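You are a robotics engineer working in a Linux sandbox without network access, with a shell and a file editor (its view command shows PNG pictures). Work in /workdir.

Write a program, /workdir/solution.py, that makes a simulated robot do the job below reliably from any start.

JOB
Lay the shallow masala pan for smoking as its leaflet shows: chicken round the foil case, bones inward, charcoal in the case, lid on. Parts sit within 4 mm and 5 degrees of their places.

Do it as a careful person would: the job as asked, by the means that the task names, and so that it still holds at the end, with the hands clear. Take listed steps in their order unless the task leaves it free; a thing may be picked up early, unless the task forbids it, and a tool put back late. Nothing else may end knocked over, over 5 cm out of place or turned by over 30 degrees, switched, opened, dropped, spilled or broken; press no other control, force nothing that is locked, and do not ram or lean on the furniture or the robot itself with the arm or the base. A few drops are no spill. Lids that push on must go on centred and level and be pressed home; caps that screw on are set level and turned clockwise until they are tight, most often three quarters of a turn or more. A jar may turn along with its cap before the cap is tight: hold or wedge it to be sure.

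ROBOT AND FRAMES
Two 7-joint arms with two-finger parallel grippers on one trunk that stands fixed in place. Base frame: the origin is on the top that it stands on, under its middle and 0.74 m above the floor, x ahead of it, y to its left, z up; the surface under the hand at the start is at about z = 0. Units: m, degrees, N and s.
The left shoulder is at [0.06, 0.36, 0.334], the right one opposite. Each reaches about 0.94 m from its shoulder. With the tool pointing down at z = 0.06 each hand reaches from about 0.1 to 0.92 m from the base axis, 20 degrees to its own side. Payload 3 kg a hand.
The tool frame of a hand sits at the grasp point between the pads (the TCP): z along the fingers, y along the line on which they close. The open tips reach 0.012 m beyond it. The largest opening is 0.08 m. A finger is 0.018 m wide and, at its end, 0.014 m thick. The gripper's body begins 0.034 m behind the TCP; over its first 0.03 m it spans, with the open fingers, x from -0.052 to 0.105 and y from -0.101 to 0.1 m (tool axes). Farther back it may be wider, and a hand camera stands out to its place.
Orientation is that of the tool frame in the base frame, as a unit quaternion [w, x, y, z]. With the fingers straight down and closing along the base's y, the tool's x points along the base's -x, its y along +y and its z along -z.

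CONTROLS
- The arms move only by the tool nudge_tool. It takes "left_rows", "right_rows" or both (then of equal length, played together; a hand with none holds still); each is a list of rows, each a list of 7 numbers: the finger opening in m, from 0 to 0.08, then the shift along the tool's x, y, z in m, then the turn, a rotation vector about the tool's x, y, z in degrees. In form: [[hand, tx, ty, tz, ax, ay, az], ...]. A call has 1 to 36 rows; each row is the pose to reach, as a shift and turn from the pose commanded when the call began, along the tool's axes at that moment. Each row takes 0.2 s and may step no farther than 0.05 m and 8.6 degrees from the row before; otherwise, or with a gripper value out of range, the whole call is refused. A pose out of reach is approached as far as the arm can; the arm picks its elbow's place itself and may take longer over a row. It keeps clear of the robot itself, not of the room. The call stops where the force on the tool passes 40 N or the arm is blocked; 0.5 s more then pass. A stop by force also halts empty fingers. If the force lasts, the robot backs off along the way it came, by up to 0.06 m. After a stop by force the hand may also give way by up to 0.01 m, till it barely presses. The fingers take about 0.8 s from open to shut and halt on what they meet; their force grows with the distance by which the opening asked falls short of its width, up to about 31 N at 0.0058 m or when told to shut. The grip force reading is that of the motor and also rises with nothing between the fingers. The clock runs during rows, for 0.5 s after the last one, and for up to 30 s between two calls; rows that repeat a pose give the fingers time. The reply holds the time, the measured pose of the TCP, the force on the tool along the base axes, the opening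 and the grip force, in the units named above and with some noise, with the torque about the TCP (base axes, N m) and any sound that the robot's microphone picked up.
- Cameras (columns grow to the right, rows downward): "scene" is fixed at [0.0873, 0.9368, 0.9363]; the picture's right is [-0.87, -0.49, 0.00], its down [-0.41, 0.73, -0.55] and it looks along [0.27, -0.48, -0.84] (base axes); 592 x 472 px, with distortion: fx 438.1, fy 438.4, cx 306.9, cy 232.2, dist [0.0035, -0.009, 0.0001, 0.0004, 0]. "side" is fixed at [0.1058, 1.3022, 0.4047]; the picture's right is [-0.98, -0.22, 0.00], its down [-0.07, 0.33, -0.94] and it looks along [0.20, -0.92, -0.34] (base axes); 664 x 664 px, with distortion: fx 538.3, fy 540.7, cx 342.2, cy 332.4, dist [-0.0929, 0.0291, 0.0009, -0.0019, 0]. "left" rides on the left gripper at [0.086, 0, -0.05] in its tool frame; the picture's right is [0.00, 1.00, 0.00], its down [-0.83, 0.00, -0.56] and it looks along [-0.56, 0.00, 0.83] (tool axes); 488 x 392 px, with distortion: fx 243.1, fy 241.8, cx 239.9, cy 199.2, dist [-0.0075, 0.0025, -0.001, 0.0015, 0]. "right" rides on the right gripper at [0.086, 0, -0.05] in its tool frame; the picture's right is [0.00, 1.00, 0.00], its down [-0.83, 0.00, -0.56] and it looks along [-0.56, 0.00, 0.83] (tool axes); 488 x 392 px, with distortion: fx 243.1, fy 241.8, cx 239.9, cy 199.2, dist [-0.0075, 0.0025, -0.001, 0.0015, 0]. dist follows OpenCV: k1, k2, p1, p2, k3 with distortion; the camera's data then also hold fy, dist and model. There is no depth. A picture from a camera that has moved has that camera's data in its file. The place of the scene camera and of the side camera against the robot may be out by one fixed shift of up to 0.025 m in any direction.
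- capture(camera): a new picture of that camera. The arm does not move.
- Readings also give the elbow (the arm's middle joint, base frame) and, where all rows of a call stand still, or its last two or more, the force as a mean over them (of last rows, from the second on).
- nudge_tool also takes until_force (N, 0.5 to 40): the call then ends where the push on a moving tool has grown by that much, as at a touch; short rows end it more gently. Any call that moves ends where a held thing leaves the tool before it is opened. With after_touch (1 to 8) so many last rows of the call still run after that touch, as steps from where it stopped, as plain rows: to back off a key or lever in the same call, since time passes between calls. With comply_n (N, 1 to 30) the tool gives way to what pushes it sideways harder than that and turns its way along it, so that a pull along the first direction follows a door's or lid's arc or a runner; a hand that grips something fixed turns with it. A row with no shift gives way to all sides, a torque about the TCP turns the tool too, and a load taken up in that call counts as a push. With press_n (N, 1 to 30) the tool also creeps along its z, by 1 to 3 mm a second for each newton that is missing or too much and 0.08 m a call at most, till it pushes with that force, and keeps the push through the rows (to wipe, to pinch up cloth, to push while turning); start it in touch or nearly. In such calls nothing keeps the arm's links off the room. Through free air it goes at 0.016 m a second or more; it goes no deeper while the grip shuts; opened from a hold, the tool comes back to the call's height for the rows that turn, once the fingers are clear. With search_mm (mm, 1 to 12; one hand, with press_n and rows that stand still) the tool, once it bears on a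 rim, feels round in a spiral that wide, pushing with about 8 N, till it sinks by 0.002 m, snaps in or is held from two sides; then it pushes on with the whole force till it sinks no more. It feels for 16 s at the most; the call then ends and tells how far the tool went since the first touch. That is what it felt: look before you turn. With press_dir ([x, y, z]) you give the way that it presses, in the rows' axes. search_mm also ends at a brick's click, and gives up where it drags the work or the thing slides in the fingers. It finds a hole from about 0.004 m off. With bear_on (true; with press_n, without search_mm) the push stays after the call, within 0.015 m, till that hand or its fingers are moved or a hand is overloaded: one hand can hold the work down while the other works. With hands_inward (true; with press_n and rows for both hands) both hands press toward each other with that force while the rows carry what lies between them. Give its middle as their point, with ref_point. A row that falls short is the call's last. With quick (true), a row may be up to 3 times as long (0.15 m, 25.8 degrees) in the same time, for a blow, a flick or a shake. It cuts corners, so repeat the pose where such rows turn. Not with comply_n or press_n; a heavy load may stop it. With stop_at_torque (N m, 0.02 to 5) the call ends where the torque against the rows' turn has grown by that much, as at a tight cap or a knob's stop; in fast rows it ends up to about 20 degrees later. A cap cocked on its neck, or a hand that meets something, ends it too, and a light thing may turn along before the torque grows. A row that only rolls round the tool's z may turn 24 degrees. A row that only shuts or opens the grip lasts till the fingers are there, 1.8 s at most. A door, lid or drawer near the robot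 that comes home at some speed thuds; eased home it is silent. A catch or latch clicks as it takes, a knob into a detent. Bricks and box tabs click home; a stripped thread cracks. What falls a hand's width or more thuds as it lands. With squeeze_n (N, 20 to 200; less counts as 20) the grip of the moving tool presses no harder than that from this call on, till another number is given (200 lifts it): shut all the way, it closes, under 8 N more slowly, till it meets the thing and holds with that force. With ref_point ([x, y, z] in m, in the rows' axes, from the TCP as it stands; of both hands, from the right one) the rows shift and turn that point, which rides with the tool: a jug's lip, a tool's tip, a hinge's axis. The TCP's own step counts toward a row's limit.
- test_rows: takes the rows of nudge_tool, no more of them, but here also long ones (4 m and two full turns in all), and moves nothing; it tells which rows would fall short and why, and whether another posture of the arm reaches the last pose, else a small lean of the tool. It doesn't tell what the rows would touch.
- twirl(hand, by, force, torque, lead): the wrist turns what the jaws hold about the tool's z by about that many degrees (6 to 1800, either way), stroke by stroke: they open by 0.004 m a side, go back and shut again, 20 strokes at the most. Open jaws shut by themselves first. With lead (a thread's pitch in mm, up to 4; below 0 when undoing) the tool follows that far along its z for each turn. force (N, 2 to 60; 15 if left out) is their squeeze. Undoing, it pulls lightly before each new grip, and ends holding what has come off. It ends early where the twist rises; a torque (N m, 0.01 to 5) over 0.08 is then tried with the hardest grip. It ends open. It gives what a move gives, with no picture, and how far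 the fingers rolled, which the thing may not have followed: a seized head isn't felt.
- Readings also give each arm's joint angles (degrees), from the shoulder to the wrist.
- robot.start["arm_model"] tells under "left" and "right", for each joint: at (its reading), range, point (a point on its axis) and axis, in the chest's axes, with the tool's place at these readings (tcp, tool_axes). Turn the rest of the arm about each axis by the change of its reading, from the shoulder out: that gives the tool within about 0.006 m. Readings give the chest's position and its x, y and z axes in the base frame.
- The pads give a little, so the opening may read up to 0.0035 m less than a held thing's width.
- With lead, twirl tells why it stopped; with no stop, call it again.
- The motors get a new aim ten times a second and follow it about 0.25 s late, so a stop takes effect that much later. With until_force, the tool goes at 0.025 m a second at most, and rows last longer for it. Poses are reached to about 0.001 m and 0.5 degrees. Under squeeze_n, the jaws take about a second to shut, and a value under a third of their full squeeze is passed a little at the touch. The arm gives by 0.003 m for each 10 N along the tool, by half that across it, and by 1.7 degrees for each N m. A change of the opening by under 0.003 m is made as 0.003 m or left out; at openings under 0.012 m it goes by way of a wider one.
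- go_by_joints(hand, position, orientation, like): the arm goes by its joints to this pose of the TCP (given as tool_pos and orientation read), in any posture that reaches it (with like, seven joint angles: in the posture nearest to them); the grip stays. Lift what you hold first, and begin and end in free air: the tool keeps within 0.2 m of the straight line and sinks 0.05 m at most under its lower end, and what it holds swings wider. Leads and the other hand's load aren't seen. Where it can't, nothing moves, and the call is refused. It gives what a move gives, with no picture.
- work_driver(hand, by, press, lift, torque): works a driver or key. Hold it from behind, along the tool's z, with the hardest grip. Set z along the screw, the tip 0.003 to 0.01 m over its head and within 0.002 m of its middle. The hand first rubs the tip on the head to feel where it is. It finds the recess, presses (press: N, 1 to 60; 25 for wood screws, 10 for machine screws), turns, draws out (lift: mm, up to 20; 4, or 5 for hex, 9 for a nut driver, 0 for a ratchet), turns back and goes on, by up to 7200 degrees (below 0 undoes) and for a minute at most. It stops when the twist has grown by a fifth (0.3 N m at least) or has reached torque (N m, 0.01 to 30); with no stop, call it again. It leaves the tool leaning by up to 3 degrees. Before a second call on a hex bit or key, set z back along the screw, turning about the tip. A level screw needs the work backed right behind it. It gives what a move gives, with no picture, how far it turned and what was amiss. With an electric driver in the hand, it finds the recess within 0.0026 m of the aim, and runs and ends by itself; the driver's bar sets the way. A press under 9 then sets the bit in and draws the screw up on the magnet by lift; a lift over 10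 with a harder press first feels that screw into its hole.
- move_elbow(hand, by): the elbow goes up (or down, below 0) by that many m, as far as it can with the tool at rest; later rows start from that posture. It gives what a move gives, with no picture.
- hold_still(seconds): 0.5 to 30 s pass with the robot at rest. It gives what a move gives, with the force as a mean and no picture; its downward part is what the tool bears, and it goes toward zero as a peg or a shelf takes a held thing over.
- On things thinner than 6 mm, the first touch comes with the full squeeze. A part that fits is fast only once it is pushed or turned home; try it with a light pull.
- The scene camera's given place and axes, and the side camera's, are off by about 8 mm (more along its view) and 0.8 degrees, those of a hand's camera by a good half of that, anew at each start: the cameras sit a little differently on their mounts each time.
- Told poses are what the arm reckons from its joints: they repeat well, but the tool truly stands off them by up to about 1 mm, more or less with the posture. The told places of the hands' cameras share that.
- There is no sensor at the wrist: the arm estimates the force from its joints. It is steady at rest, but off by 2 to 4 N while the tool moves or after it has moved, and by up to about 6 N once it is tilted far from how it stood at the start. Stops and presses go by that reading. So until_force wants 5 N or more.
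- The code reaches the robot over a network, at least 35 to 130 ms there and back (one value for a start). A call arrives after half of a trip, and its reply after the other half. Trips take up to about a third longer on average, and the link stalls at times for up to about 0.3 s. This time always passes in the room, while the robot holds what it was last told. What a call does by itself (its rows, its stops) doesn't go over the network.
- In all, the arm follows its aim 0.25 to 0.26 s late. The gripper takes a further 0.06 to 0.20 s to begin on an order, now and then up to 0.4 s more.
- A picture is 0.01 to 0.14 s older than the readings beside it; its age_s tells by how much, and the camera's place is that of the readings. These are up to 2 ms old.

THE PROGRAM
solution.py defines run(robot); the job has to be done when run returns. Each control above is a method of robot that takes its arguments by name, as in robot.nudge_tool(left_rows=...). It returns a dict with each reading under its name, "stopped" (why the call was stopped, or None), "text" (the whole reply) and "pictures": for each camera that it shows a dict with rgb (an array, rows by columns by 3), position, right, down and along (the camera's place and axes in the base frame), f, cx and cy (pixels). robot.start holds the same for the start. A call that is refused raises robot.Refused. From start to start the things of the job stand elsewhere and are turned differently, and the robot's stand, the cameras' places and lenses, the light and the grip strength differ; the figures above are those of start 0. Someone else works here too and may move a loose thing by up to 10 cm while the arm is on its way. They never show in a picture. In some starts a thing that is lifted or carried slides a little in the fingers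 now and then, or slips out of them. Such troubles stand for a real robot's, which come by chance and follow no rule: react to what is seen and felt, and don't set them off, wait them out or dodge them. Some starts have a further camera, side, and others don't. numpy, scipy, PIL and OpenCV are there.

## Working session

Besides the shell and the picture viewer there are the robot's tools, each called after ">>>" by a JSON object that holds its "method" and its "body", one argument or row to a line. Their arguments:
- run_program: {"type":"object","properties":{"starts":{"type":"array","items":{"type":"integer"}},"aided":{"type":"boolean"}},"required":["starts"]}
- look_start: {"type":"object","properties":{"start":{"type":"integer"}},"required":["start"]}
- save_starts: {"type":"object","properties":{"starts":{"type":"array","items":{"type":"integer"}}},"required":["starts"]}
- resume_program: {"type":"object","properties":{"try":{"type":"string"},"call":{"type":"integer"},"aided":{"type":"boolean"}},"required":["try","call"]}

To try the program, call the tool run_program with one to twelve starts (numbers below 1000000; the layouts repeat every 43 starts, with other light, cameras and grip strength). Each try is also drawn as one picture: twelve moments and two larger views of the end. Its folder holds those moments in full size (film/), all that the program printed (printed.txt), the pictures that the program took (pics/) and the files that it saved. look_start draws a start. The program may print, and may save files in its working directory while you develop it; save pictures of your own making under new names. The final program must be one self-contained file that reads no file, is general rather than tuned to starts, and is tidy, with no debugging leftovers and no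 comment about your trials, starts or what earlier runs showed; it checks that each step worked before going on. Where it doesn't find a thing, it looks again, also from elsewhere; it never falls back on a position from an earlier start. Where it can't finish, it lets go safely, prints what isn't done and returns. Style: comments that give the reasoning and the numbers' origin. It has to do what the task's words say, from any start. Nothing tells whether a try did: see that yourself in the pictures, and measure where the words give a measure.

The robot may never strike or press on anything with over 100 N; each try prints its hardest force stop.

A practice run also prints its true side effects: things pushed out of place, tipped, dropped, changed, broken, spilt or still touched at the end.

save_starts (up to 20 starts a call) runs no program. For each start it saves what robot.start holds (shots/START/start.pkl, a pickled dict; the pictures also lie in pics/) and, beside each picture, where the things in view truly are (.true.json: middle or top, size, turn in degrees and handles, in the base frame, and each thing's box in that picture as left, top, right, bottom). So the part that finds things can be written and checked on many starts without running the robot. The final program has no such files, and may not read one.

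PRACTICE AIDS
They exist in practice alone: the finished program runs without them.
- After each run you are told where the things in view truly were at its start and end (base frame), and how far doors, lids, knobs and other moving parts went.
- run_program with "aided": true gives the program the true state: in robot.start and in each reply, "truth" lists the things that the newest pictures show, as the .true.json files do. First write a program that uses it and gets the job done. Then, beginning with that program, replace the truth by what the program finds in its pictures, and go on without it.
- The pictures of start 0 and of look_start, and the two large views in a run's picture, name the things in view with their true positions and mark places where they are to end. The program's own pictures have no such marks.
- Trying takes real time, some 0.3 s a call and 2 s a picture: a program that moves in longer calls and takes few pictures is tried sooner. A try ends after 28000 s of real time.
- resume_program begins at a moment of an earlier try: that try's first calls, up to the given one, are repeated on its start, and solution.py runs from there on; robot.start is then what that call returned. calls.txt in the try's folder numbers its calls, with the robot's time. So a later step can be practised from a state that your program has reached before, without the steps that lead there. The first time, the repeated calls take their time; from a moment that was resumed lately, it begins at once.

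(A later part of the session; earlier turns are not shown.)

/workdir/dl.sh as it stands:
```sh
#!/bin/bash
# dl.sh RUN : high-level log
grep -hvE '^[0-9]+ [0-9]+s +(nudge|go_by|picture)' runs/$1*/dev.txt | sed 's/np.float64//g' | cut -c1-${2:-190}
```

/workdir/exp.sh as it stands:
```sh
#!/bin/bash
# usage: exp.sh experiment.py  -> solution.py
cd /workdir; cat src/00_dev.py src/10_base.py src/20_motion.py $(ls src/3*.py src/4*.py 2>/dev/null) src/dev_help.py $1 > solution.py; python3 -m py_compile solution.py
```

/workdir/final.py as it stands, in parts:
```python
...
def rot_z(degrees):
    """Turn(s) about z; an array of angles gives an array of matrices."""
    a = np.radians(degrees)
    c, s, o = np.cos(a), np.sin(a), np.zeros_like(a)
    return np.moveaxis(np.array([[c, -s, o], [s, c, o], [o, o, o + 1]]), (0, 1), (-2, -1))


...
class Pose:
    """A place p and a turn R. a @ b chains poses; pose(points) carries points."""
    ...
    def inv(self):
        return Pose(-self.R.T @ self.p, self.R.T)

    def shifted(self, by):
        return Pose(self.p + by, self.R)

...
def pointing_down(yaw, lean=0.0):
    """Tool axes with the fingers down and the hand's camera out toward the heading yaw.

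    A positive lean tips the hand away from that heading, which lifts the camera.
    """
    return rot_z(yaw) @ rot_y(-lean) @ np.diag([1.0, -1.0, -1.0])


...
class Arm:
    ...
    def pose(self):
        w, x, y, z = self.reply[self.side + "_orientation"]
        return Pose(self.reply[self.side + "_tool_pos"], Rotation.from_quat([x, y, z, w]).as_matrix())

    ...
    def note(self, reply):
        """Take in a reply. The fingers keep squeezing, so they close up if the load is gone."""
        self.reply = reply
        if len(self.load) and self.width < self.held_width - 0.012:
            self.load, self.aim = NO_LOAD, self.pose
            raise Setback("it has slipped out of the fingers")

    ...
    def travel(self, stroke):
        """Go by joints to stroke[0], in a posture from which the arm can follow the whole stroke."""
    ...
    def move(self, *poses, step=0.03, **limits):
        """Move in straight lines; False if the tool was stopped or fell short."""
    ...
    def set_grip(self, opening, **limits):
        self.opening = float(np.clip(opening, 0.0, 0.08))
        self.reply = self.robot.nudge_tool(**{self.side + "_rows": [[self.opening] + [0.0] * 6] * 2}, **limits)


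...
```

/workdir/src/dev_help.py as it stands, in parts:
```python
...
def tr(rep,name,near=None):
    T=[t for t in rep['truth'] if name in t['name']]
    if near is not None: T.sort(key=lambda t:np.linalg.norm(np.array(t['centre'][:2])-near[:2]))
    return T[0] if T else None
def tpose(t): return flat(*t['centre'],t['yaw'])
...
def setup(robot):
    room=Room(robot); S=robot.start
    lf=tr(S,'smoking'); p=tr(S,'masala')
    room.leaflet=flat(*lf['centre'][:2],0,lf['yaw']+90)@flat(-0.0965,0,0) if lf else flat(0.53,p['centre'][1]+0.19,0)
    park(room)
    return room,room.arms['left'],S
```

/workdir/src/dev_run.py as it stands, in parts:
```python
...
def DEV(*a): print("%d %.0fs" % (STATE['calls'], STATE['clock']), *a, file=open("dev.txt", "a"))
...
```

>>> {"method": "run_program", "body": {
  "starts": [48,49,50,51,52,53],
  "aided": true
}}

```text
start 48: the program ran to its end; ended at 722 s after 602 calls; force stops 0; side effects: none; picture: runs/039_start48/film.png
truly, at the start (base frame, m): shallow masala pan middle [0.324, 0.451, 0.038], turned 3.0 degrees; marinated drumstick middle [0.231, 0.828, 0.019], turned -12.0 degrees; marinated drumstick middle [0.221, 0.761, 0.019], turned -12.0 degrees; marinated thigh chunk middle [0.21, 0.693, 0.02], turned -12.0 degrees; marinated drumstick middle [0.328, 0.814, 0.019], turned -8.0 degrees; marinated drumstick middle [0.318, 0.746, 0.019], turned -8.0 degrees; marinated thigh chunk middle [0.307, 0.679, 0.02], turned -8.0 degrees; marinated drumstick middle [0.425, 0.799, 0.019], turned -4.0 degrees; marinated drumstick middle [0.415, 0.732, 0.019], turned -4.0 degrees; marinated thigh chunk middle [0.404, 0.665, 0.02], turned -4.0 degrees; pleated foil case middle [0.596, 0.245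, 0.015], turned 0.0 degrees; charcoal chunk middle [0.56, 0.363, 0.012], turned 146.0 degrees; domed pan lid middle [0.317, 0.155, 0.029], turned -90.0 degrees; green tikka cube middle [0.446, -0.055, 0.026], turned -83.0 degrees; green tikka cube middle [0.446, -0.125, 0.026], turned -97.0 degrees; orange tikka cube middle [0.379, -0.055, 0.026], turned -97.0 degrees
truly, at the end (base frame, m): shallow masala pan middle [0.323, 0.454, 0.038], turned 3.0 degrees; marinated drumstick middle [0.395, 0.47, 0.023], turned 13.0 degrees; marinated drumstick middle [0.367, 0.516, 0.023], turned 54.0 degrees; marinated thigh chunk middle [0.317, 0.537, 0.024], turned 93.0 degrees; marinated drumstick middle [0.27, 0.509, 0.023], turned 134.0 degrees; marinated drumstick middle [0.247, 0.469, 0.024], turned -177.0 degrees; marinated thigh chunk middle [0.253, 0.409, 0.024], turned -146.0 degrees; marinated drumstick middle [0.302, 0.38, 0.023], turned -106.0 degrees; marinated drumstick middle [0.351, 0.386, 0.023], turned -66.0 degrees; marinated thigh chunk middle [0.396, 0.417, 0.024], turned -26.0 degrees; pleated foil case middle [0.323, 0.456, 0.023], turned 49.0 degrees; charcoal chunk middle [0.56, 0.363, 0.012], turned 146.0 degrees; domed pan lid middle [0.317, 0.155, 0.029], turned -90.0 degrees; steel chicken tray middle [0.316, 0.745, 0.006], turned -98.0 degrees; smoking leaflet middle [0.634, 0.648, 0.133], turned -91.0 degrees; three-armed handle middle [0.337, -0.66, 0.016], turned -90.0 degrees
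truly, parts that move: light switch rocker turns from -7 (shut) to 7 (open) degrees: 7 at the start, 7 to 7 on the way, 7 at the end
drumstick: it has slipped out of the fingers
drumstick: there is no way to take hold of it
drumstick: there is no way to take hold of it
drumstick: there is no way to take hold of it
drumstick: the hand was held up
drumstick: there is no way to take hold of it
drumstick: there is no way to take hold of it
drumstick: there is no way to take hold of it
drumstick: there is no way to take hold of it
drumstick: there is no way to take hold of it
drumstick: there is no way to take hold of it
Not done: the drumstick is not in its place

start 49: the program ran to its end; ended at 585 s after 442 calls; force stops 0; side effects: none; picture: runs/039_start49/film.png
truly, at the start (base frame, m): shallow masala pan middle [0.312, 0.502, 0.038], turned 5.0 degrees; marinated drumstick middle [0.243, 0.866, 0.019], turned 1.0 degrees; marinated drumstick middle [0.249, 0.798, 0.019], turned 1.0 degrees; marinated thigh chunk middle [0.254, 0.73, 0.02], turned 1.0 degrees; marinated drumstick middle [0.341, 0.874, 0.019], turned 5.0 degrees; marinated drumstick middle [0.346, 0.806, 0.019], turned 5.0 degrees; marinated thigh chunk middle [0.351, 0.738, 0.02], turned 5.0 degrees; marinated drumstick middle [0.439, 0.882, 0.019], turned 9.0 degrees; marinated drumstick middle [0.444, 0.815, 0.019], turned 9.0 degrees; marinated thigh chunk middle [0.449, 0.747, 0.02], turned 9.0 degrees; pleated foil case middle [0.676, 0.266, 0.015], turned 11.0 degrees; charcoal chunk middle [0.499, 0.149, 0.012], turned 53.0 degrees; domed pan lid middle [0.263, 0.184, 0.029], turned 92.0 degrees; green tikka cube middle [0.446, -0.005, 0.026], turned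 -83.0 degrees; green tikka cube middle [0.446, -0.075, 0.026], turned -97.0 degrees; green tikka cube middle [0.446, -0.145, 0.026], turned -90.0 degrees
truly, at the end (base frame, m): shallow masala pan middle [0.312, 0.502, 0.038], turned 5.0 degrees; marinated drumstick middle [0.384, 0.522, 0.023], turned 14.0 degrees; marinated drumstick middle [0.355, 0.565, 0.023], turned 55.0 degrees; marinated thigh chunk middle [0.305, 0.585, 0.024], turned 95.0 degrees; marinated drumstick middle [0.257, 0.556, 0.023], turned 136.0 degrees; marinated drumstick middle [0.235, 0.51, 0.023], turned 174.0 degrees; marinated thigh chunk middle [0.386, 0.468, 0.024], turned -24.0 degrees; marinated drumstick middle [0.293, 0.428, 0.023], turned -105.0 degrees; marinated drumstick middle [0.343, 0.434, 0.023], turned -65.0 degrees; marinated thigh chunk middle [0.244, 0.456, 0.024], turned -146.0 degrees; pleated foil case middle [0.314, 0.502, 0.023], turned -164.0 degrees; charcoal chunk middle [0.351, 0.807, 0.016], turned 92.0 degrees; domed pan lid middle [0.263, 0.184, 0.029], turned 92.0 degrees; steel chicken tray middle [0.345, 0.805, 0.006], turned -85.0 degrees; smoking leaflet middle [0.624, 0.713, 0.133], turned -91.0 degrees; chilli cup middle [0.245, -0.79, 0.021], turned -90.0 degrees
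truly, parts that move: light switch rocker turns from -7 (shut) to 7 (open) degrees: 7 at the start, 7 to 7 on the way, 7 at the end
Not done: the tray can't be placed by sight

start 50: the program ran to its end; ended at 427 s after 336 calls; force stops 0; side effects: none; picture: runs/039_start50/film.png
truly, at the start (base frame, m): shallow masala pan middle [0.327, 0.454, 0.038], turned -178.0 degrees; marinated drumstick middle [0.263, 0.826, 0.019], turned -6.0 degrees; marinated drumstick middle [0.261, 0.758, 0.019], turned -6.0 degrees; marinated thigh chunk middle [0.258, 0.69, 0.02], turned -6.0 degrees; marinated drumstick middle [0.361, 0.823, 0.019], turned -2.0 degrees; marinated drumstick middle [0.359, 0.755, 0.019], turned -2.0 degrees; marinated thigh chunk middle [0.356, 0.687, 0.02], turned -2.0 degrees; marinated drumstick middle [0.459, 0.82, 0.019], turned 2.0 degrees; marinated drumstick middle [0.457, 0.752, 0.019], turned 2.0 degrees; marinated thigh chunk middle [0.454, 0.684, 0.02], turned 2.0 degrees; pleated foil case middle [0.572, 0.289, 0.015], turned 28.0 degrees; charcoal chunk middle [0.572, 0.167, 0.012], turned 146.0 degrees; domed pan lid middle [0.319, 0.156, 0.029], turned -81.0 degrees; green tikka cube middle [0.446, -0.055, 0.026], turned -83.0 degrees; orange tikka cube middle [0.378, -0.055, 0.026], turned -97.0 degrees; green tikka cube middle [0.446, -0.125, 0.026], turned -97.0 degrees
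truly, at the end (base frame, m): shallow masala pan middle [0.327, 0.454, 0.038], turned -178.0 degrees; marinated drumstick middle [0.402, 0.469, 0.023], turned 13.0 degrees; marinated drumstick middle [0.375, 0.513, 0.023], turned 53.0 degrees; marinated thigh chunk middle [0.258, 0.69, 0.02], turned -6.0 degrees; marinated drumstick middle [0.275, 0.51, 0.023], turned 133.0 degrees; marinated drumstick middle [0.248, 0.425, 0.023], turned 132.0 degrees; marinated thigh chunk middle [0.356, 0.687, 0.02], turned -2.0 degrees; marinated drumstick middle [0.304, 0.383, 0.023], turned -108.0 degrees; marinated drumstick middle [0.457, 0.752, 0.019], turned 2.0 degrees; marinated thigh chunk middle [0.454, 0.684, 0.02], turned 2.0 degrees; pleated foil case middle [0.328, 0.454, 0.023], turned 29.0 degrees; charcoal chunk middle [0.572, 0.167, 0.012], turned 146.0 degrees; domed pan lid middle [0.319, 0.156, 0.029], turned -81.0 degrees; steel chicken tray middle [0.358, 0.753, 0.006], turned -92.0 degrees; smoking leaflet middle [0.63, 0.631, 0.133], turned -90.0 degrees; three-armed handle middle [0.337, -0.66, 0.016], turned -90.0 degrees
drumstick: it has slipped out of the fingers
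drumstick: there is no way to take hold of it
drumstick: there is no way to take hold of it
drumstick: there is no way to take hold of it
drumstick: there is no way to take hold of it
drumstick: there is no way to take hold of it
drumstick: there is no way to take hold of it
drumstick: there is no way to take hold of it
drumstick: there is no way to take hold of it
drumstick: there is no way to take hold of it
Not done: the drumstick is not in its place

start 51: the program ran to its end; ended at 928 s after 671 calls; force stops 0; side effects: none; picture: runs/039_start51/film.png
truly, at the start (base frame, m): shallow masala pan middle [0.331, 0.459, 0.038], turned 0.0 degrees; marinated drumstick middle [0.151, 0.816, 0.019], turned -9.0 degrees; marinated drumstick middle [0.146, 0.748, 0.019], turned -9.0 degrees; marinated thigh chunk middle [0.139, 0.681, 0.02], turned -9.0 degrees; marinated drumstick middle [0.249, 0.808, 0.019], turned -5.0 degrees; marinated drumstick middle [0.243, 0.74, 0.019], turned -5.0 degrees; marinated thigh chunk middle [0.237, 0.673, 0.02], turned -5.0 degrees; marinated drumstick middle [0.347, 0.8, 0.019], turned -1.0 degrees; marinated drumstick middle [0.341, 0.732, 0.019], turned -1.0 degrees; marinated thigh chunk middle [0.335, 0.665, 0.02], turned -1.0 degrees; pleated foil case middle [0.572, 0.275, 0.015], turned -121.0 degrees; charcoal chunk middle [0.455, 0.275, 0.012], turned -96.0 degrees; domed pan lid middle [0.293, 0.155, 0.029], turned -178.0 degrees; green tikka cube middle [0.446, -0.055, 0.026], turned -83.0 degrees; orange tikka cube middle [0.379, -0.055, 0.026], turned -97.0 degrees; green tikka cube middle [0.446, -0.125, 0.026], turned -97.0 degrees
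truly, at the end (base frame, m): shallow masala pan middle [0.331, 0.459, 0.038], turned 0.0 degrees; marinated drumstick middle [0.405, 0.471, 0.023], turned 10.0 degrees; marinated drumstick middle [0.146, 0.748, 0.019], turned -9.0 degrees; marinated thigh chunk middle [0.139, 0.681, 0.02], turned -9.0 degrees; marinated drumstick middle [0.285, 0.516, 0.023], turned 130.0 degrees; marinated drumstick middle [0.243, 0.74, 0.019], turned -5.0 degrees; marinated thigh chunk middle [0.237, 0.673, 0.02], turned -5.0 degrees; marinated drumstick middle [0.301, 0.39, 0.024], turned -91.0 degrees; marinated drumstick middle [0.341, 0.732, 0.019], turned -1.0 degrees; marinated thigh chunk middle [0.335, 0.665, 0.02], turned -1.0 degrees; pleated foil case middle [0.333, 0.458, 0.023], turned -119.0 degrees; charcoal chunk middle [0.455, 0.275, 0.012], turned -96.0 degrees; domed pan lid middle [0.293, 0.155, 0.029], turned -178.0 degrees; smoking leaflet middle [0.621, 0.619, 0.133], turned -88.0 degrees; steel chicken tray middle [0.242, 0.739, 0.006], turned -95.0 degrees; three-armed handle middle [0.337, -0.66, 0.016], turned -90.0 degrees
foil case: it is not where it was
drumstick: it has slipped out of the fingers
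drumstick: there is no way to take hold of it
drumstick: there is no way to take hold of it
drumstick: there is no way to take hold of it
drumstick: there is no way to take hold of it
drumstick: there is no way to take hold of it
drumstick: there is no way to take hold of it
drumstick: there is no way to take hold of it
drumstick: there is no way to take hold of it
drumstick: there is no way to take hold of it
Not done: the drumstick is not in its place

start 52: the program ran to its end; ended at 566 s after 446 calls; force stops 0; side effects: none; picture: runs/039_start52/film.png
truly, at the start (base frame, m): shallow masala pan middle [0.339, 0.457, 0.038], turned -1.0 degrees; marinated drumstick middle [0.226, 0.828, 0.019], turned -5.0 degrees; marinated drumstick middle [0.225, 0.76, 0.019], turned -5.0 degrees; marinated thigh chunk middle [0.223, 0.692, 0.02], turned -5.0 degrees; marinated drumstick middle [0.325, 0.826, 0.019], turned -1.0 degrees; marinated drumstick middle [0.323, 0.758, 0.019], turned -1.0 degrees; marinated thigh chunk middle [0.321, 0.69, 0.02], turned -1.0 degrees; marinated drumstick middle [0.422, 0.824, 0.019], turned 3.0 degrees; marinated drumstick middle [0.421, 0.756, 0.019], turned 3.0 degrees; marinated thigh chunk middle [0.419, 0.688, 0.02], turned 3.0 degrees; pleated foil case middle [0.562, 0.299, 0.015], turned -167.0 degrees; charcoal chunk middle [0.44, 0.261, 0.012], turned -152.0 degrees; domed pan lid middle [0.239, 0.162, 0.029], turned -99.0 degrees; smoking leaflet middle [0.622, 0.639, 0.133], turned -90.0 degrees; green tikka cube middle [0.446, -0.055, 0.026], turned -83.0 degrees; green tikka cube middle [0.446, -0.125, 0.026], turned -97.0 degrees
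truly, at the end (base frame, m): shallow masala pan middle [0.339, 0.457, 0.038], turned -1.0 degrees; marinated drumstick middle [0.413, 0.468, 0.023], turned 9.0 degrees; marinated drumstick middle [0.389, 0.513, 0.023], turned 48.0 degrees; marinated thigh chunk middle [0.341, 0.54, 0.024], turned 90.0 degrees; marinated drumstick middle [0.29, 0.516, 0.023], turned 130.0 degrees; marinated drumstick middle [0.263, 0.471, 0.023], turned 170.0 degrees; marinated thigh chunk middle [0.265, 0.417, 0.024], turned -152.0 degrees; marinated drumstick middle [0.312, 0.385, 0.023], turned -110.0 degrees; marinated drumstick middle [0.364, 0.385, 0.023], turned -70.0 degrees; marinated thigh chunk middle [0.41, 0.414, 0.024], turned -30.0 degrees; pleated foil case middle [0.339, 0.457, 0.023], turned -167.0 degrees; charcoal chunk middle [0.327, 0.757, 0.016], turned 90.0 degrees; domed pan lid middle [0.239, 0.162, 0.029], turned -99.0 degrees; steel chicken tray middle [0.321, 0.757, 0.006], turned -91.0 degrees; smoking leaflet middle [0.622, 0.639, 0.133], turned -90.0 degrees; three-armed handle middle [0.337, -0.66, 0.016], turned -90.0 degrees
truly, parts that move: light switch rocker turns from -7 (shut) to 7 (open) degrees: 7 at the start, 7 to 7 on the way, 7 at the end
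Not done: the tray can't be placed by sight

start 53: the program ran to its end; ended at 555 s after 414 calls; force stops 0; side effects: none; picture: runs/039_start53/film.png
truly, at the start (base frame, m): shallow masala pan middle [0.326, 0.458, 0.038], turned -2.0 degrees; marinated drumstick middle [0.24, 0.836, 0.019], turned -5.0 degrees; marinated drumstick middle [0.239, 0.768, 0.019], turned -5.0 degrees; marinated thigh chunk middle [0.237, 0.7, 0.02], turned -5.0 degrees; marinated drumstick middle [0.338, 0.834, 0.019], turned -1.0 degrees; marinated drumstick middle [0.337, 0.766, 0.019], turned -1.0 degrees; marinated thigh chunk middle [0.335, 0.698, 0.02], turned -1.0 degrees; marinated drumstick middle [0.436, 0.833, 0.019], turned 3.0 degrees; marinated drumstick middle [0.435, 0.765, 0.019], turned 3.0 degrees; marinated thigh chunk middle [0.433, 0.696, 0.02], turned 3.0 degrees; pleated foil case middle [0.591, 0.299, 0.015], turned 165.0 degrees; charcoal chunk middle [0.54, 0.135, 0.012], turned 133.0 degrees; domed pan lid middle [0.251, 0.156, 0.029], turned -82.0 degrees; green tikka cube middle [0.446, -0.055, 0.026], turned -83.0 degrees; green tikka cube middle [0.446, -0.125, 0.026], turned -97.0 degrees; orange tikka cube middle [0.379, -0.055, 0.026], turned -97.0 degrees
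truly, at the end (base frame, m): shallow masala pan middle [0.325, 0.458, 0.038], turned -2.0 degrees; marinated drumstick middle [0.401, 0.469, 0.023], turned 11.0 degrees; marinated drumstick middle [0.239, 0.768, 0.019], turned -5.0 degrees; marinated thigh chunk middle [0.237, 0.7, 0.02], turned -5.0 degrees; marinated drumstick middle [0.312, 0.538, 0.02], turned 165.0 degrees; marinated drumstick middle [0.337, 0.766, 0.019], turned -1.0 degrees; marinated thigh chunk middle [0.335, 0.698, 0.02], turned -1.0 degrees; marinated drumstick middle [0.436, 0.833, 0.019], turned 3.0 degrees; marinated drumstick middle [0.435, 0.765, 0.019], turned 3.0 degrees; marinated thigh chunk middle [0.433, 0.696, 0.02], turned 3.0 degrees; pleated foil case middle [0.355, 0.426, 0.023], turned -152.0 degrees; charcoal chunk middle [0.54, 0.135, 0.012], turned 133.0 degrees; domed pan lid middle [0.251, 0.156, 0.029], turned -82.0 degrees; steel chicken tray middle [0.335, 0.765, 0.006], turned -91.0 degrees; smoking leaflet middle [0.628, 0.599, 0.133], turned -92.0 degrees; three-armed handle middle [0.337, -0.66, 0.016], turned -90.0 degrees
truly, parts that move: light switch rocker turns from -7 (shut) to 7 (open) degrees: 7 at the start, 7 to 7 on the way, 7 at the end
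drumstick: something is in the way
drumstick: it has slipped out of the fingers
drumstick: there is no way to take hold of it
drumstick: there is no way to take hold of it
drumstick: there is no way to take hold of it
drumstick: there is no way to take hold of it
drumstick: there is no way to take hold of it
drumstick: there is no way to take hold of it
drumstick: there is no way to take hold of it
drumstick: there is no way to take hold of it
Not done: the drumstick is not in its place
```

```bash
cd /workdir && for s in 48 50 51 53; do echo "== $s"; n=$(grep -n "slipped" runs/039_start$s/dev.txt | head -1 | cut -d: -f1); sed -n "$((n-9)),$((n))p" runs/039_start$s/dev.txt | sed 's/np.float64//g' | cut -c1-200; done; grep -h "slipped" -B3 runs/039_start50/calls.txt | head; tail -3 runs/039_start50/calls.txt
```

```text
== 48
219 290s    picture 39 approach
219 290s   see drumstick [1.12] [0.3188 0.7466 0.0195] yaw -8.4 tilt 0 ERR 0.8 0.6 yaw -0.4 (true z 0.0190 tilt 0)
220 292s       nudge [0.3183, 0.7465, 0.0632] [50, -43, -118, 146, 36, 9, 58] [-0.9, -3.4, 0.6] 0.0441   
221 292s    picture 40 approach
221 292s   see drumstick [1.04] [0.3192 0.7464 0.0195] yaw -8.6 tilt 0 ERR 1.2 0.4 yaw -0.6 (true z 0.0190 tilt 0)
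222 292s       nudge [0.3194, 0.7466, 0.0635] [50, -43, -118, 146, 36, 9, 58] [-0.9, -3.0, 0.8] 0.0441   
223 295s       nudge [0.3191, 0.7465, 0.0233] [54, -50, -124, 143, 34, 5, 55] [1.6, -2.1, -0.7] 0.0441  {'until_force': 9} 
224 296s       nudge [0.3192, 0.7463, 0.0251] [54, -49, -124, 143, 34, 5, 56] [0.1, -2.6, 3.0] 0.0294   
225 298s       nudge [0.3189, 0.7463, 0.1223] [41, -33, -107, 148, 39, 16, 62] [-0.6, 0.4, -0.2] 0.0011 STOPPED stopped in row 4 (left hand): the held thing left the tool; the commanded pose is now th
225 298s   !! take it has slipped out of the fingers match 1.04
== 50
237 311s   see drumstick [1.11] [0.3602 0.7563 0.0195] yaw -2.0 tilt 0 ERR 1.2 1.3 yaw 0.0 (true z 0.0190 tilt 0)
238 312s       nudge [0.3589, 0.7555, 0.0631] [56, -48, -117, 143, 39, -1, 63] [-1.3, -2.0, -2.1] 0.0437   
239 314s       nudge [0.3592, 0.7558, 0.0232] [59, -55, -122, 140, 37, -4, 60] [0.1, -1.1, -1.2] 0.0437  {'until_force': 9} 
240 316s       nudge [0.3591, 0.7559, 0.0237] [59, -55, -122, 140, 37, -4, 60] [-0.1, -1.5, -0.3] 0.0296   
241 317s       nudge [0.3592, 0.7553, 0.1233] [49, -36, -109, 146, 42, 7, 68] [-1.1, -1.6, -2.4] 0.0294   
241 317s  SET drumstick pan [-0.075  0.013  0.024] 170
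242 319s       go_by [0.427, 0.567, 0.1405] [54, -36, -101, 150, 14, 33, 49] [-1.1, -1.8, -0.9] 0.0294   
243 320s       go_by [0.3503, 0.4415, 0.1302] [58, -34, -93, 155, -14, 57, 31] [-0.6, -1.0, 1.1] 0.0294   
244 322s       go_by [0.2758, 0.4465, 0.1239] [63, -33, -89, 157, -35, 76, 17] [0.6, 0.0, 0.8] 0.0086 STOPPED stopped (left hand): the held thing left the tool; the commanded pose is now the measured 
244 322s   !! way_down it has slipped out of the fingers match 1.11
== 51
170 245s    picture 34 approach
170 245s   see drumstick [1.16] [0.348  0.8005 0.0195] yaw -1.0 tilt 0 ERR 1.0 0.5 yaw 0.0 (true z 0.0190 tilt 0)
171 246s       nudge [0.3462, 0.7998, 0.0639] [70, -36, -131, 134, 64, 14, 46] [-1.3, -0.3, 1.0] 0.0443   
172 248s       nudge [0.3464, 0.7995, 0.023] [70, -45, -132, 131, 64, 10, 41] [-0.1, -1.4, 0.2] 0.0443  {'until_force': 9} 
173 250s       nudge [0.3461, 0.7995, 0.0244] [70, -45, -132, 131, 64, 10, 41] [-1.6, -1.2, 1.0] 0.0295   
174 251s       nudge [0.3463, 0.7998, 0.1237] [66, -25, -128, 137, 63, 21, 53] [-0.6, -0.4, -1.7] 0.0276   
174 251s  SET drumstick pan [-0.026 -0.071  0.024] -110
175 253s       go_by [0.428, 0.5686, 0.1737] [68, 4, -109, 148, 60, 52, 26] [-1.6, -0.1, -3.4] 0.027   
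176 255s       go_by [0.3157, 0.3989, 0.1297] [77, 31, -98, 160, 56, 80, 1] [-2.3, 0.6, -3.1] 0.0 STOPPED stopped (left hand): the held thing left the tool; the commanded pose is now the measured one 
176 255s   !! way_down it has slipped out of the fingers match 1.16
== 53
190 274s       nudge [0.278, 0.5162, 0.0678] [78, 45, -68, 167, 26, 31, -72] [0.6, -1.2, -1.3] 0.0377   
191 274s    picture 34 approach
191 274s   see drumstick [0.86] [0.2771 0.5181 0.0235] yaw 131.5 tilt 0 ERR 0.1 1.1 yaw -0.5 (true z 0.0230 tilt 0)
192 275s       nudge [0.2794, 0.5156, 0.0679] [78, 45, -68, 167, 26, 31, -72] [0.6, -1.5, -1.2] 0.0377   
193 277s       nudge [0.2781, 0.517, 0.0277] [66, 47, -55, 164, 31, 25, -71] [0.9, -0.4, -1.7] 0.0377  {'until_force': 9} 
194 279s       nudge [0.2781, 0.5169, 0.028] [66, 47, -55, 164, 31, 25, -71] [0.6, -0.5, 2.7] 0.0298   
195 280s       nudge [0.3095, 0.4782, 0.128] [98, 48, -87, 164, 22, 49, -70] [2.2, -1.3, -2.5] 0.027   
195 280s  SET drumstick pan [-0.049  0.058  0.024] 130
197 282s       nudge [0.3113, 0.4781, 0.1278] [99, 47, -87, 165, 22, 47, -72] [2.2, -1.0, -2.5] 0.0151 STOPPED stopped in row 1 (left hand): the held thing left the tool; the commanded pose is now the
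197 282s   !! way_down it has slipped out of the fingers match 0.86
334 425.7 s go_by_joints
335 426.5 s nudge_tool
336 426.6 s capture
```

```bash
cd /workdir && for s in 49 52; do echo "== $s"; ./dl.sh 039_start$s 150 | tail -12; done
```

```text
== 49
419 547s   confirm tray True [1.13, 1.16] [0.3516 0.8066 0.    ] yaw 4.6 tilt 0 ERR 6.6 1.6 yaw 89.6 (true z 0.0060 tilt 0)
419 547s   check tray False 1.16 [0. 0. 0.] [0.3516 0.8066 0.    ] yaw 4.6 tilt 0 ERR 6.6 1.6 yaw 89.6 (true z 0.0060 tilt 0)
425 553s  FIND tray
429 557s   confirm tray True [0.37, 1.17] [0.3519 0.8064 0.    ] yaw 4.6 tilt 0 ERR 6.9 1.4 yaw 89.6 (true z 0.0060 tilt 0)
429 557s   check tray False 1.17 [0. 0. 0.] [0.3519 0.8064 0.    ] yaw 4.6 tilt 0 ERR 6.9 1.4 yaw 89.6 (true z 0.0060 tilt 0)
434 564s  FIND tray
438 568s   confirm tray True [0.35, 1.23] [0.3465 0.8058 0.    ] yaw 4.7 tilt 0 ERR 1.5 0.8 yaw 89.7 (true z 0.0060 tilt 0)
438 568s   check tray False 1.23 [0. 0. 0.] [0.3465 0.8058 0.    ] yaw 4.7 tilt 0 ERR 1.5 0.8 yaw 89.7 (true z 0.0060 tilt 0)
438 568s   !! way_down the tray can't be placed by sight match 1.23
438 568s   !! advance the tray can't be placed by sight match 1.23
438 568s   !! lay the tray can't be placed by sight match 1.23
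442 585s END real 562 cpu 56
== 52
424 529s   confirm tray True [0.38, 1.2] [0.3277 0.7576 0.    ] yaw -1.5 tilt 0 ERR 6.7 0.6 yaw 89.5 (true z 0.0060 tilt 0)
424 529s   check tray False 1.20 [0. 0. 0.] [0.3277 0.7576 0.    ] yaw -1.5 tilt 0 ERR 6.7 0.6 yaw 89.5 (true z 0.0060 tilt 0)
429 534s  FIND tray
433 539s   confirm tray True [0.36, 1.2] [0.328  0.7574 0.    ] yaw -1.5 tilt 0 ERR 7.0 0.4 yaw 89.5 (true z 0.0060 tilt 0)
433 539s   check tray False 1.20 [0. 0. 0.] [0.328  0.7574 0.    ] yaw -1.5 tilt 0 ERR 7.0 0.4 yaw 89.5 (true z 0.0060 tilt 0)
438 545s  FIND tray
442 550s   confirm tray True [0.34, 1.18] [0.3279 0.7574 0.    ] yaw -1.5 tilt 0 ERR 6.9 0.4 yaw 89.5 (true z 0.0060 tilt 0)
442 550s   check tray False 1.18 [0. 0. 0.] [0.3279 0.7574 0.    ] yaw -1.5 tilt 0 ERR 6.9 0.4 yaw 89.5 (true z 0.0060 tilt 0)
442 550s   !! way_down the tray can't be placed by sight match 1.18
442 550s   !! advance the tray can't be placed by sight match 1.18
442 550s   !! lay the tray can't be placed by sight match 1.18
446 566s END real 556 cpu 63
```

```bash
cd /workdir && cat src/00_dev.py src/dev_help.py | head -70; cat > k3.py <<'EOF'
import re,glob
for f in sorted(glob.glob('runs/03[09]_*/dev.txt')+glob.glob('runs/02[789]_*/dev.txt')):
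    out=[];cur=None
    for l in open(f):
        if ' TAKE ' in l:
            if cur: out.append(cur)
            cur=[l.split('TAKE ')[1][:3]]; st=0; ws=[]
        elif cur is not None and re.search(r'(nudge|go_by)',l):
            w=float(re.findall(r'\] ([0-9.]+) ',l)[-1])*1000
            if st==0 and 'until_force' in l: st=1; continue
            if st==1: st=2; cur.append('%.1f'%w); w0=w; continue
            if st==2:
                if w>w0+3: st=3
                elif abs(w-w0)>0.6: cur.append('%.1f'%w); w0=w
                if 'left the tool' in l: cur.append('LOST'); st=3
    if cur: out.append(cur)
    print(f[5:16],' '.join(':'.join(c) for c in out[:18]))
EOF
python3 k3.py
```

```text
def DEV(*a): print(*a, file=open("dev.txt", "a"))

np.set_printoptions(suppress=True,linewidth=220)
def tr(rep,name,near=None):
    T=[t for t in rep['truth'] if name in t['name']]
    if near is not None: T.sort(key=lambda t:np.linalg.norm(np.array(t['centre'][:2])-near[:2]))
    return T[0] if T else None
def tpose(t): return flat(*t['centre'],t['yaw'])
def park(room):
    R=room.arms['right']; R.travel([Pose([0.20,-0.70,0.42],pointing_down(90))])
import pickle
LOG=[]
def snap(robot,L,tag,name=None,near=None):
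    r=robot.capture(camera='left')
    LOG.append((tag,dict({k:v for k,v in L.reply.items()},**r)))
    if name:
        t=tr(r,name,near if near is not None else L.pose.p)
        if t:
            rel=Pose(L.pose.p,rot_z(L.pose.yaw)).inv()(t['centre'])
            print('SNAP',tag,t['centre'],t['yaw'],t['tilt'],t['foot_top_z'],'rel',(rel*1000).round(1),round((t['yaw']-L.pose.yaw+180)%360-180,1),'w',L.width)
    return r
def run(robot):
    try: work(robot)
    finally: pickle.dump(LOG,open('log.pkl','wb'))
def view_pose(t,az,el,d):
    R=pointing_down(az,el-56); cam=np.array(t)+rot_z(az)@[d*np.cos(np.radians(el)),0,d*np.sin(np.radians(el))]
    return Pose(cam-R@CAMERA_AT,R)
def setup(robot):
    room=Room(robot); S=robot.start
    lf=tr(S,'smoking'); p=tr(S,'masala')
    room.leaflet=flat(*lf['centre'][:2],0,lf['yaw']+90)@flat(-0.0965,0,0) if lf else flat(0.53,p['centre'][1]+0.19,0)
    park(room)
    return room,room.arms['left'],S
027_start11 foi:62.0:61.1 foi:76.2 foi:76.2 foi:76.2 foi:76.2 foi:76.2 foi:76.2 foi:76.2 foi:76.2 foi:76.2Traceback (most recent call last):
  File "/workdir/k3.py", line 9, in <module>
    w=float(re.findall(r'\] ([0-9.]+) ',l)[-1])*1000
            ~~~~~~~~~~~~~~~~~~~~~~~~~~~~~~^^^^
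IndexError: list index out of range
```

```bash
cd /workdir && sed -i "s/re.search(r'(nudge|go_by)',l)/re.search(r'(nudge|go_by) \\\\[',l)/" k3.py && python3 k3.py | grep -v 027_
```

```text
028_start11 foi:62.0 dru:30.7 dru:30.7 dru:30.7 dru:30.7 dru:38.3 dru:38.3 dru:30.4 dru:30.7 chu:37.0 chu:45.2 chu:37.0 chu:45.2 chu:37.0 chu:37.0 dru:38.9 dru:38.9 dru:38.9
028_start3/ foi:61.9 foi:61.9 dru:29.8 dru:30.3 dru:30.8 dru:30.6 dru:30.4 dru:30.6 chu:36.7 chu:36.7 chu:36.7 chu:36.7 chu:36.7 chu:36.7
029_start11 
030_start11 foi:62.0 dru:29.4 dru:29.7 dru:29.7 dru:29.7:13.5 dru:29.4:27.1 dru:30.0:29.0 dru:29.4 chu:37.0 chu:45.2 chu:37.0 chu:45.5 chu:37.0 cha:34.0 cha:26.4 cha:25.7 lid:37.0
030_start14 foi:61.9 dru:30.4:28.7 dru:28.3:27.6:10.1:LOST
030_start29 
030_start5/ foi:0.0
039_start48 foi:61.0 dru:29.7 dru:29.5:27.4 dru:29.3:26.9 dru:29.1:27.2 dru:29.4:1.1:LOST dru:28.8 dru:28.3 dru dru:29.5 chu:36.5 chu:36.5 chu:44.7 chu:36.4 dru:38.4
039_start49 foi:61.7 dru:29.5 dru:27.6:26.8 dru:27.7 dru:28.9:26.6 dru:27.7:27.0 dru:29.3:27.0 dru:29.6 chu:36.3 chu:36.3 chu:36.5 cha:26.2
039_start50 foi:62.4 dru:29.4 dru:29.4:27.3 dru:30.2 dru:29.6 dru:29.6:8.6:LOST
039_start51 foi foi:62.3 dru:29.5 dru:29.5 dru:29.5:27.6:0.0:LOST
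039_start52 foi:61.3 dru:29.5 dru:28.1:27.1 dru:29.4:27.1 dru:29.7 dru:29.3:27.4 dru:28.3:27.4 chu:36.7 chu:36.7 chu:36.7 cha:26.7 cha:26.4
039_start53 foi:62.4 dru:29.9 dru:29.6:25.3:24.0 dru:29.8:27.0:15.1:LOST
```

```bash
cd /workdir && grep -h "TAKE drum" runs/028_start3/dev.txt | head -2; grep -n -A6 "class Drumstick" src_old1/*.py | grep -i -E "grip|pose" | head; cat > x4.py <<'EOF'
def work(robot):
    room,L,S=setup(robot)
    D=[t for t in S['truth'] if 'drumstick' in t['name']]
    D.sort(key=lambda t:-t['centre'][0])
    def rel(tag,near):
        r=robot.capture(camera='left'); t=tr(r,'drumstick',near)
        e=Pose(L.pose.p,rot_z(L.pose.yaw)).inv()(t['centre'])*1000
        return '%s[%.1f %.1f y%.0f t%s w%.1f]'%(tag,-e[0],-e[2],(t['yaw']-L.pose.yaw+180)%360-180,t['tilt'],L.width*1000)
    trials=[(-0.001,0.004,42,0),(-0.007,0.004,42,0),(0.005,0.004,42,0),(-0.001,0.004,42,0.027),(-0.010,0.001,42,0),(0.002,0.004,35,0),(-0.001,0.001,42,0),(-0.005,0.001,42,0)]
    for i,(x,z,lean,op) in enumerate(trials):
        t=D[i%4]; tool=tpose(t)@Pose([x,0,z],pointing_down(0,lean))
        try:
            L.set_grip(0.044); L.travel([tool.shifted([0,0,0.1]),tool]); L.move(tool.shifted([0,0,0.02])); L.move(tool,step=0.005,until_force=9)
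            L.set_grip(op,squeeze_n=20); o=[rel('grip',L.pose.p)]
            ok=L.move(tool.shifted([0,0,0.02]),step=0.02); o.append(rel('up',L.pose.p))
            for k in range(2):
                L.move(*[tool.shifted([0,0,0.02+0.06*(j%2)]) for j in range(1,7)]); o.append(rel('mv',L.pose.p))
            L.note(robot.hold_still(seconds=5)); o.append(rel('5s',L.pose.p))
            L.move(tool,step=0.004,until_force=7); L.set_grip(0.044); L.move(tool.shifted([0,0,0.1]))
            r=robot.capture(camera='left'); D[i%4]=tr(r,'drumstick',tool.p)
            DEV(x,z,lean,op,' '.join(o))
        except Failed as e: DEV(x,z,lean,op,'failed',e)
    
EOF
./exp.sh x4.py
```

```text
112 153s  TAKE drumstick [0.198 0.806 0.02 ] yaw 1 lean 35 width 0.030 cost 6
141 185s  TAKE drumstick [0.295 0.815 0.02 ] yaw 5 lean 35 width 0.030 cost 10
```

>>> {"method": "run_program", "body": {
  "starts": [49,52],
  "aided": true
}}

```text
start 49: the program ran to its end; ended at 247 s after 171 calls; force stops 0; side effects: none; picture: runs/040_start49/film.png
truly, at the start (base frame, m): shallow masala pan middle [0.312, 0.502, 0.038], turned 5.0 degrees; marinated drumstick middle [0.243, 0.866, 0.019], turned 1.0 degrees; marinated drumstick middle [0.249, 0.798, 0.019], turned 1.0 degrees; marinated thigh chunk middle [0.254, 0.73, 0.02], turned 1.0 degrees; marinated drumstick middle [0.341, 0.874, 0.019], turned 5.0 degrees; marinated drumstick middle [0.346, 0.806, 0.019], turned 5.0 degrees; marinated thigh chunk middle [0.351, 0.738, 0.02], turned 5.0 degrees; marinated drumstick middle [0.439, 0.882, 0.019], turned 9.0 degrees; marinated drumstick middle [0.444, 0.815, 0.019], turned 9.0 degrees; marinated thigh chunk middle [0.449, 0.747, 0.02], turned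 9.0 degrees; pleated foil case middle [0.676, 0.266, 0.015], turned 11.0 degrees; charcoal chunk middle [0.499, 0.149, 0.012], turned 53.0 degrees; domed pan lid middle [0.263, 0.184, 0.029], turned 92.0 degrees; green tikka cube middle [0.446, -0.005, 0.026], turned -83.0 degrees; green tikka cube middle [0.446, -0.075, 0.026], turned -97.0 degrees; green tikka cube middle [0.446, -0.145, 0.026], turned -90.0 degrees
truly, at the end (base frame, m): shallow masala pan middle [0.312, 0.502, 0.038], turned 5.0 degrees; marinated drumstick middle [0.245, 0.855, 0.019], turned 2.0 degrees; marinated drumstick middle [0.249, 0.788, 0.019], turned 2.0 degrees; marinated thigh chunk middle [0.262, 0.72, 0.02], turned 3.0 degrees; marinated drumstick middle [0.351, 0.878, 0.019], turned 5.0 degrees; marinated drumstick middle [0.362, 0.812, 0.019], turned 14.0 degrees; marinated thigh chunk middle [0.359, 0.732, 0.02], turned 7.0 degrees; marinated drumstick middle [0.454, 0.907, 0.019], turned -1.0 degrees; marinated drumstick middle [0.463, 0.819, 0.019], turned 8.0 degrees; marinated thigh chunk middle [0.457, 0.744, 0.02], turned 11.0 degrees; pleated foil case middle [0.676, 0.266, 0.015], turned 11.0 degrees; charcoal chunk middle [0.499, 0.149, 0.012], turned 53.0 degrees; domed pan lid middle [0.263, 0.184, 0.029], turned 92.0 degrees; steel chicken tray middle [0.351, 0.798, 0.006], turned -83.0 degrees; smoking leaflet middle [0.624, 0.713, 0.133], turned -91.0 degrees; chilli cup middle [0.245, -0.79, 0.021], turned -90.0 degrees
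truly, parts that move: light switch rocker turns from -7 (shut) to 7 (open) degrees: 7 at the start, 7 to 7 on the way, 7 at the end

start 52: the program ran to its end; ended at 227 s after 167 calls; force stops 0; side effects: none; picture: runs/040_start52/film.png
truly, at the start (base frame, m): shallow masala pan middle [0.339, 0.457, 0.038], turned -1.0 degrees; marinated drumstick middle [0.226, 0.828, 0.019], turned -5.0 degrees; marinated drumstick middle [0.225, 0.76, 0.019], turned -5.0 degrees; marinated thigh chunk middle [0.223, 0.692, 0.02], turned -5.0 degrees; marinated drumstick middle [0.325, 0.826, 0.019], turned -1.0 degrees; marinated drumstick middle [0.323, 0.758, 0.019], turned -1.0 degrees; marinated thigh chunk middle [0.321, 0.69, 0.02], turned -1.0 degrees; marinated drumstick middle [0.422, 0.824, 0.019], turned 3.0 degrees; marinated drumstick middle [0.421, 0.756, 0.019], turned 3.0 degrees; marinated thigh chunk middle [0.419, 0.688, 0.02], turned 3.0 degrees; pleated foil case middle [0.562, 0.299, 0.015], turned -167.0 degrees; charcoal chunk middle [0.44, 0.261, 0.012], turned -152.0 degrees; domed pan lid middle [0.239, 0.162, 0.029], turned -99.0 degrees; smoking leaflet middle [0.622, 0.639, 0.133], turned -90.0 degrees; green tikka cube middle [0.446, -0.055, 0.026], turned -83.0 degrees; green tikka cube middle [0.446, -0.125, 0.026], turned -97.0 degrees
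truly, at the end (base frame, m): shallow masala pan middle [0.339, 0.457, 0.038], turned -1.0 degrees; marinated drumstick middle [0.225, 0.829, 0.019], turned -6.0 degrees; marinated drumstick middle [0.224, 0.76, 0.019], turned -6.0 degrees; marinated thigh chunk middle [0.223, 0.693, 0.02], turned -5.0 degrees; marinated drumstick middle [0.331, 0.825, 0.019], turned -4.0 degrees; marinated drumstick middle [0.333, 0.755, 0.019], turned -6.0 degrees; marinated thigh chunk middle [0.321, 0.69, 0.02], turned -1.0 degrees; marinated drumstick middle [0.439, 0.824, 0.019], turned -1.0 degrees; marinated drumstick middle [0.428, 0.753, 0.019], turned 0.0 degrees; marinated thigh chunk middle [0.419, 0.688, 0.02], turned 3.0 degrees; pleated foil case middle [0.562, 0.299, 0.015], turned -167.0 degrees; domed pan lid middle [0.239, 0.162, 0.029], turned -99.0 degrees; steel chicken tray middle [0.322, 0.757, 0.006], turned -91.0 degrees; smoking leaflet middle [0.622, 0.639, 0.133], turned -90.0 degrees; three-armed handle middle [0.337, -0.66, 0.016], turned -90.0 degrees; chilli cup middle [0.245, -0.84, 0.021], turned -90.0 degrees
truly, parts that move: light switch rocker turns from -7 (shut) to 7 (open) degrees: 7 at the start, 7 to 7 on the way, 7 at the end
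```

```bash
cd /workdir && cat runs/040_*/dev.txt
```

```text
-0.001 0.004 42 0 grip[-3.2 11.0 y-2 t5 w24.5] up[-10.8 23.4 y-4 t0 w0.0] mv[-10.4 23.7 y-4 t0 w0.0] mv[-10.7 24.2 y-4 t0 w0.0] 5s[-10.9 24.3 y-4 t0 w0.0]
-0.007 0.004 42 0 grip[-14.8 17.6 y-1 t0 w0.0] up[-14.5 24.0 y-1 t0 w0.0] mv[-14.2 24.4 y-1 t0 w0.0] mv[-14.1 24.4 y-1 t0 w0.0] 5s[-14.3 23.9 y-1 t0 w0.0]
0.005 0.004 42 0 grip[5.6 4.5 y2 t1 w31.0] up[3.6 7.5 y6 t16 w28.3] mv[4.8 8.4 y6 t16 w28.3] mv[4.7 8.0 y6 t16 w28.3] 5s[4.8 8.0 y6 t16 w28.3]
-0.001 0.004 42 0.027 grip[-0.0 10.8 y-2 t1 w28.7] up[-2.8 24.3 y-1 t0 w27.4] mv[-2.3 24.0 y-1 t0 w27.4] mv[-2.3 23.8 y-1 t0 w27.4] 5s[-2.3 23.8 y-1 t0 w27.4]
-0.01 0.001 42 0 grip[-14.3 14.1 y2 t0 w15.0] up[-15.3 20.8 y1 t0 w0.0] mv[-15.7 21.4 y1 t0 w0.0] mv[-15.3 21.0 y1 t0 w0.0] 5s[-15.2 20.6 y1 t0 w0.0]
0.002 0.004 35 0 grip[0.5 3.8 y0 t6 w31.7] up[-9.1 23.9 y-5 t0 w0.0] mv[-9.3 24.4 y-5 t0 w0.0] mv[-9.6 25.0 y-5 t0 w0.0] 5s[-9.7 24.6 y-5 t0 w0.0]
-0.001 0.001 42 0 grip[-13.8 10.5 y-3 t2 w17.7] up[-16.1 20.6 y5 t0 w0.0] mv[-15.9 20.4 y4 t0 w0.0] mv[-16.8 20.9 y4 t0 w0.0] 5s[-16.6 20.9 y4 t0 w0.0]
-0.005 0.001 42 0 grip[-14.3 18.8 y-1 t0 w0.0] up[-12.7 21.5 y-1 t0 w0.0] mv[-12.8 20.3 y-1 t0 w0.0] mv[-13.2 20.8 y-1 t0 w0.0] 5s[-13.3 20.9 y-1 t0 w0.0]
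-0.001 0.004 42 0 grip[-12.5 19.2 y-7 t0 w0.0] up[-13.0 27.6 y-6 t0 w0.0] mv[-12.7 23.5 y-7 t0 w0.0] mv[-12.6 23.8 y-7 t0 w0.0] 5s[-12.6 24.0 y-7 t0 w0.0]
-0.007 0.004 42 0 grip[-12.7 18.2 y-2 t0 w0.8] up[-13.0 24.3 y-2 t0 w0.8] mv[-12.7 24.2 y-2 t0 w0.8] mv[-13.1 24.6 y-2 t0 w0.8] 5s[-13.1 24.6 y-2 t0 w0.8]
0.005 0.004 42 0 grip[6.1 3.8 y-1 t0 w32.1] up[5.8 3.7 y-1 t0 w32.1] mv[6.1 3.4 y-1 t0 w32.1] mv[6.0 3.8 y-1 t0 w32.1] 5s[5.9 3.9 y-1 t0 w32.1]
-0.001 0.004 42 0.027 grip[-0.7 10.4 y-3 t2 w27.9] up[-2.0 24.3 y1 t0 w26.0] mv[-1.1 23.3 y1 t0 w26.0] mv[-0.2 23.4 y1 t0 w26.0] 5s[-0.7 23.3 y1 t0 w26.0]
-0.01 0.001 42 0 grip[-15.4 10.1 y-1 t2 w18.1] up[-14.9 21.1 y3 t0 w5.8] mv[-15.1 21.0 y3 t0 w0.0] mv[-15.1 21.1 y3 t0 w0.0] 5s[-15.1 21.4 y3 t0 w0.0]
0.002 0.004 35 0 grip[1.7 5.0 y-1 t0 w30.7] up[2.2 4.2 y-1 t0 w30.7] mv[2.1 4.5 y-1 t0 w30.7] mv[1.8 4.5 y-1 t0 w30.7] 5s[1.8 4.2 y-1 t0 w30.7]
-0.001 0.001 42 0 grip[-0.2 10.7 y-3 t4 w26.7] up[-5.3 21.1 y-3 t0 w15.1] mv[-6.6 22.4 y-3 t0 w0.0] mv[-7.7 22.1 y-3 t0 w0.0] 5s[-7.7 21.6 y-3 t0 w0.0]
-0.005 0.001 42 0 grip[-12.1 15.7 y-3 t0 w15.1] up[-12.0 20.0 y-2 t0 w0.0] mv[-12.5 21.1 y-2 t0 w0.0] mv[-12.7 21.2 y-2 t0 w0.0] 5s[-12.8 21.4 y-2 t0 w0.0]
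```

```bash
cd /workdir && sed -i "s/D.sort(key=lambda t:-t\['centre'\]\[0\])/D.sort(key=lambda t:t['centre'][0])/; s/i%4/i%2/g" x4.py && python3 - <<'EOF'
s=open('/workdir/x4.py').read()
s=s.replace("trials=[(-0.001,0.004,42,0),(-0.007,0.004,42,0),(0.005,0.004,42,0),(-0.001,0.004,42,0.027),(-0.010,0.001,42,0),(0.002,0.004,35,0),(-0.001,0.001,42,0),(-0.005,0.001,42,0)]",
"trials=[(-0.001,0.004,42,0),(-0.003,0.004,42,0),(0.001,0.004,42,0),(0.003,0.004,42,0),(-0.001,0.004,42,0.027),(-0.002,0.004,35,0),(0.002,0.004,35,0),(-0.001,0.001,42,0),(-0.001,0.007,42,0),(-0.007,0.004,42,0),(-0.007,0.001,42,0),(-0.001,0.004,48,0)]")
s=s.replace("for k in range(2):","for k in range(1):")
open('/workdir/x4.py','w').write(s)
EOF
./exp.sh x4.py
```

```text
(no output)
```

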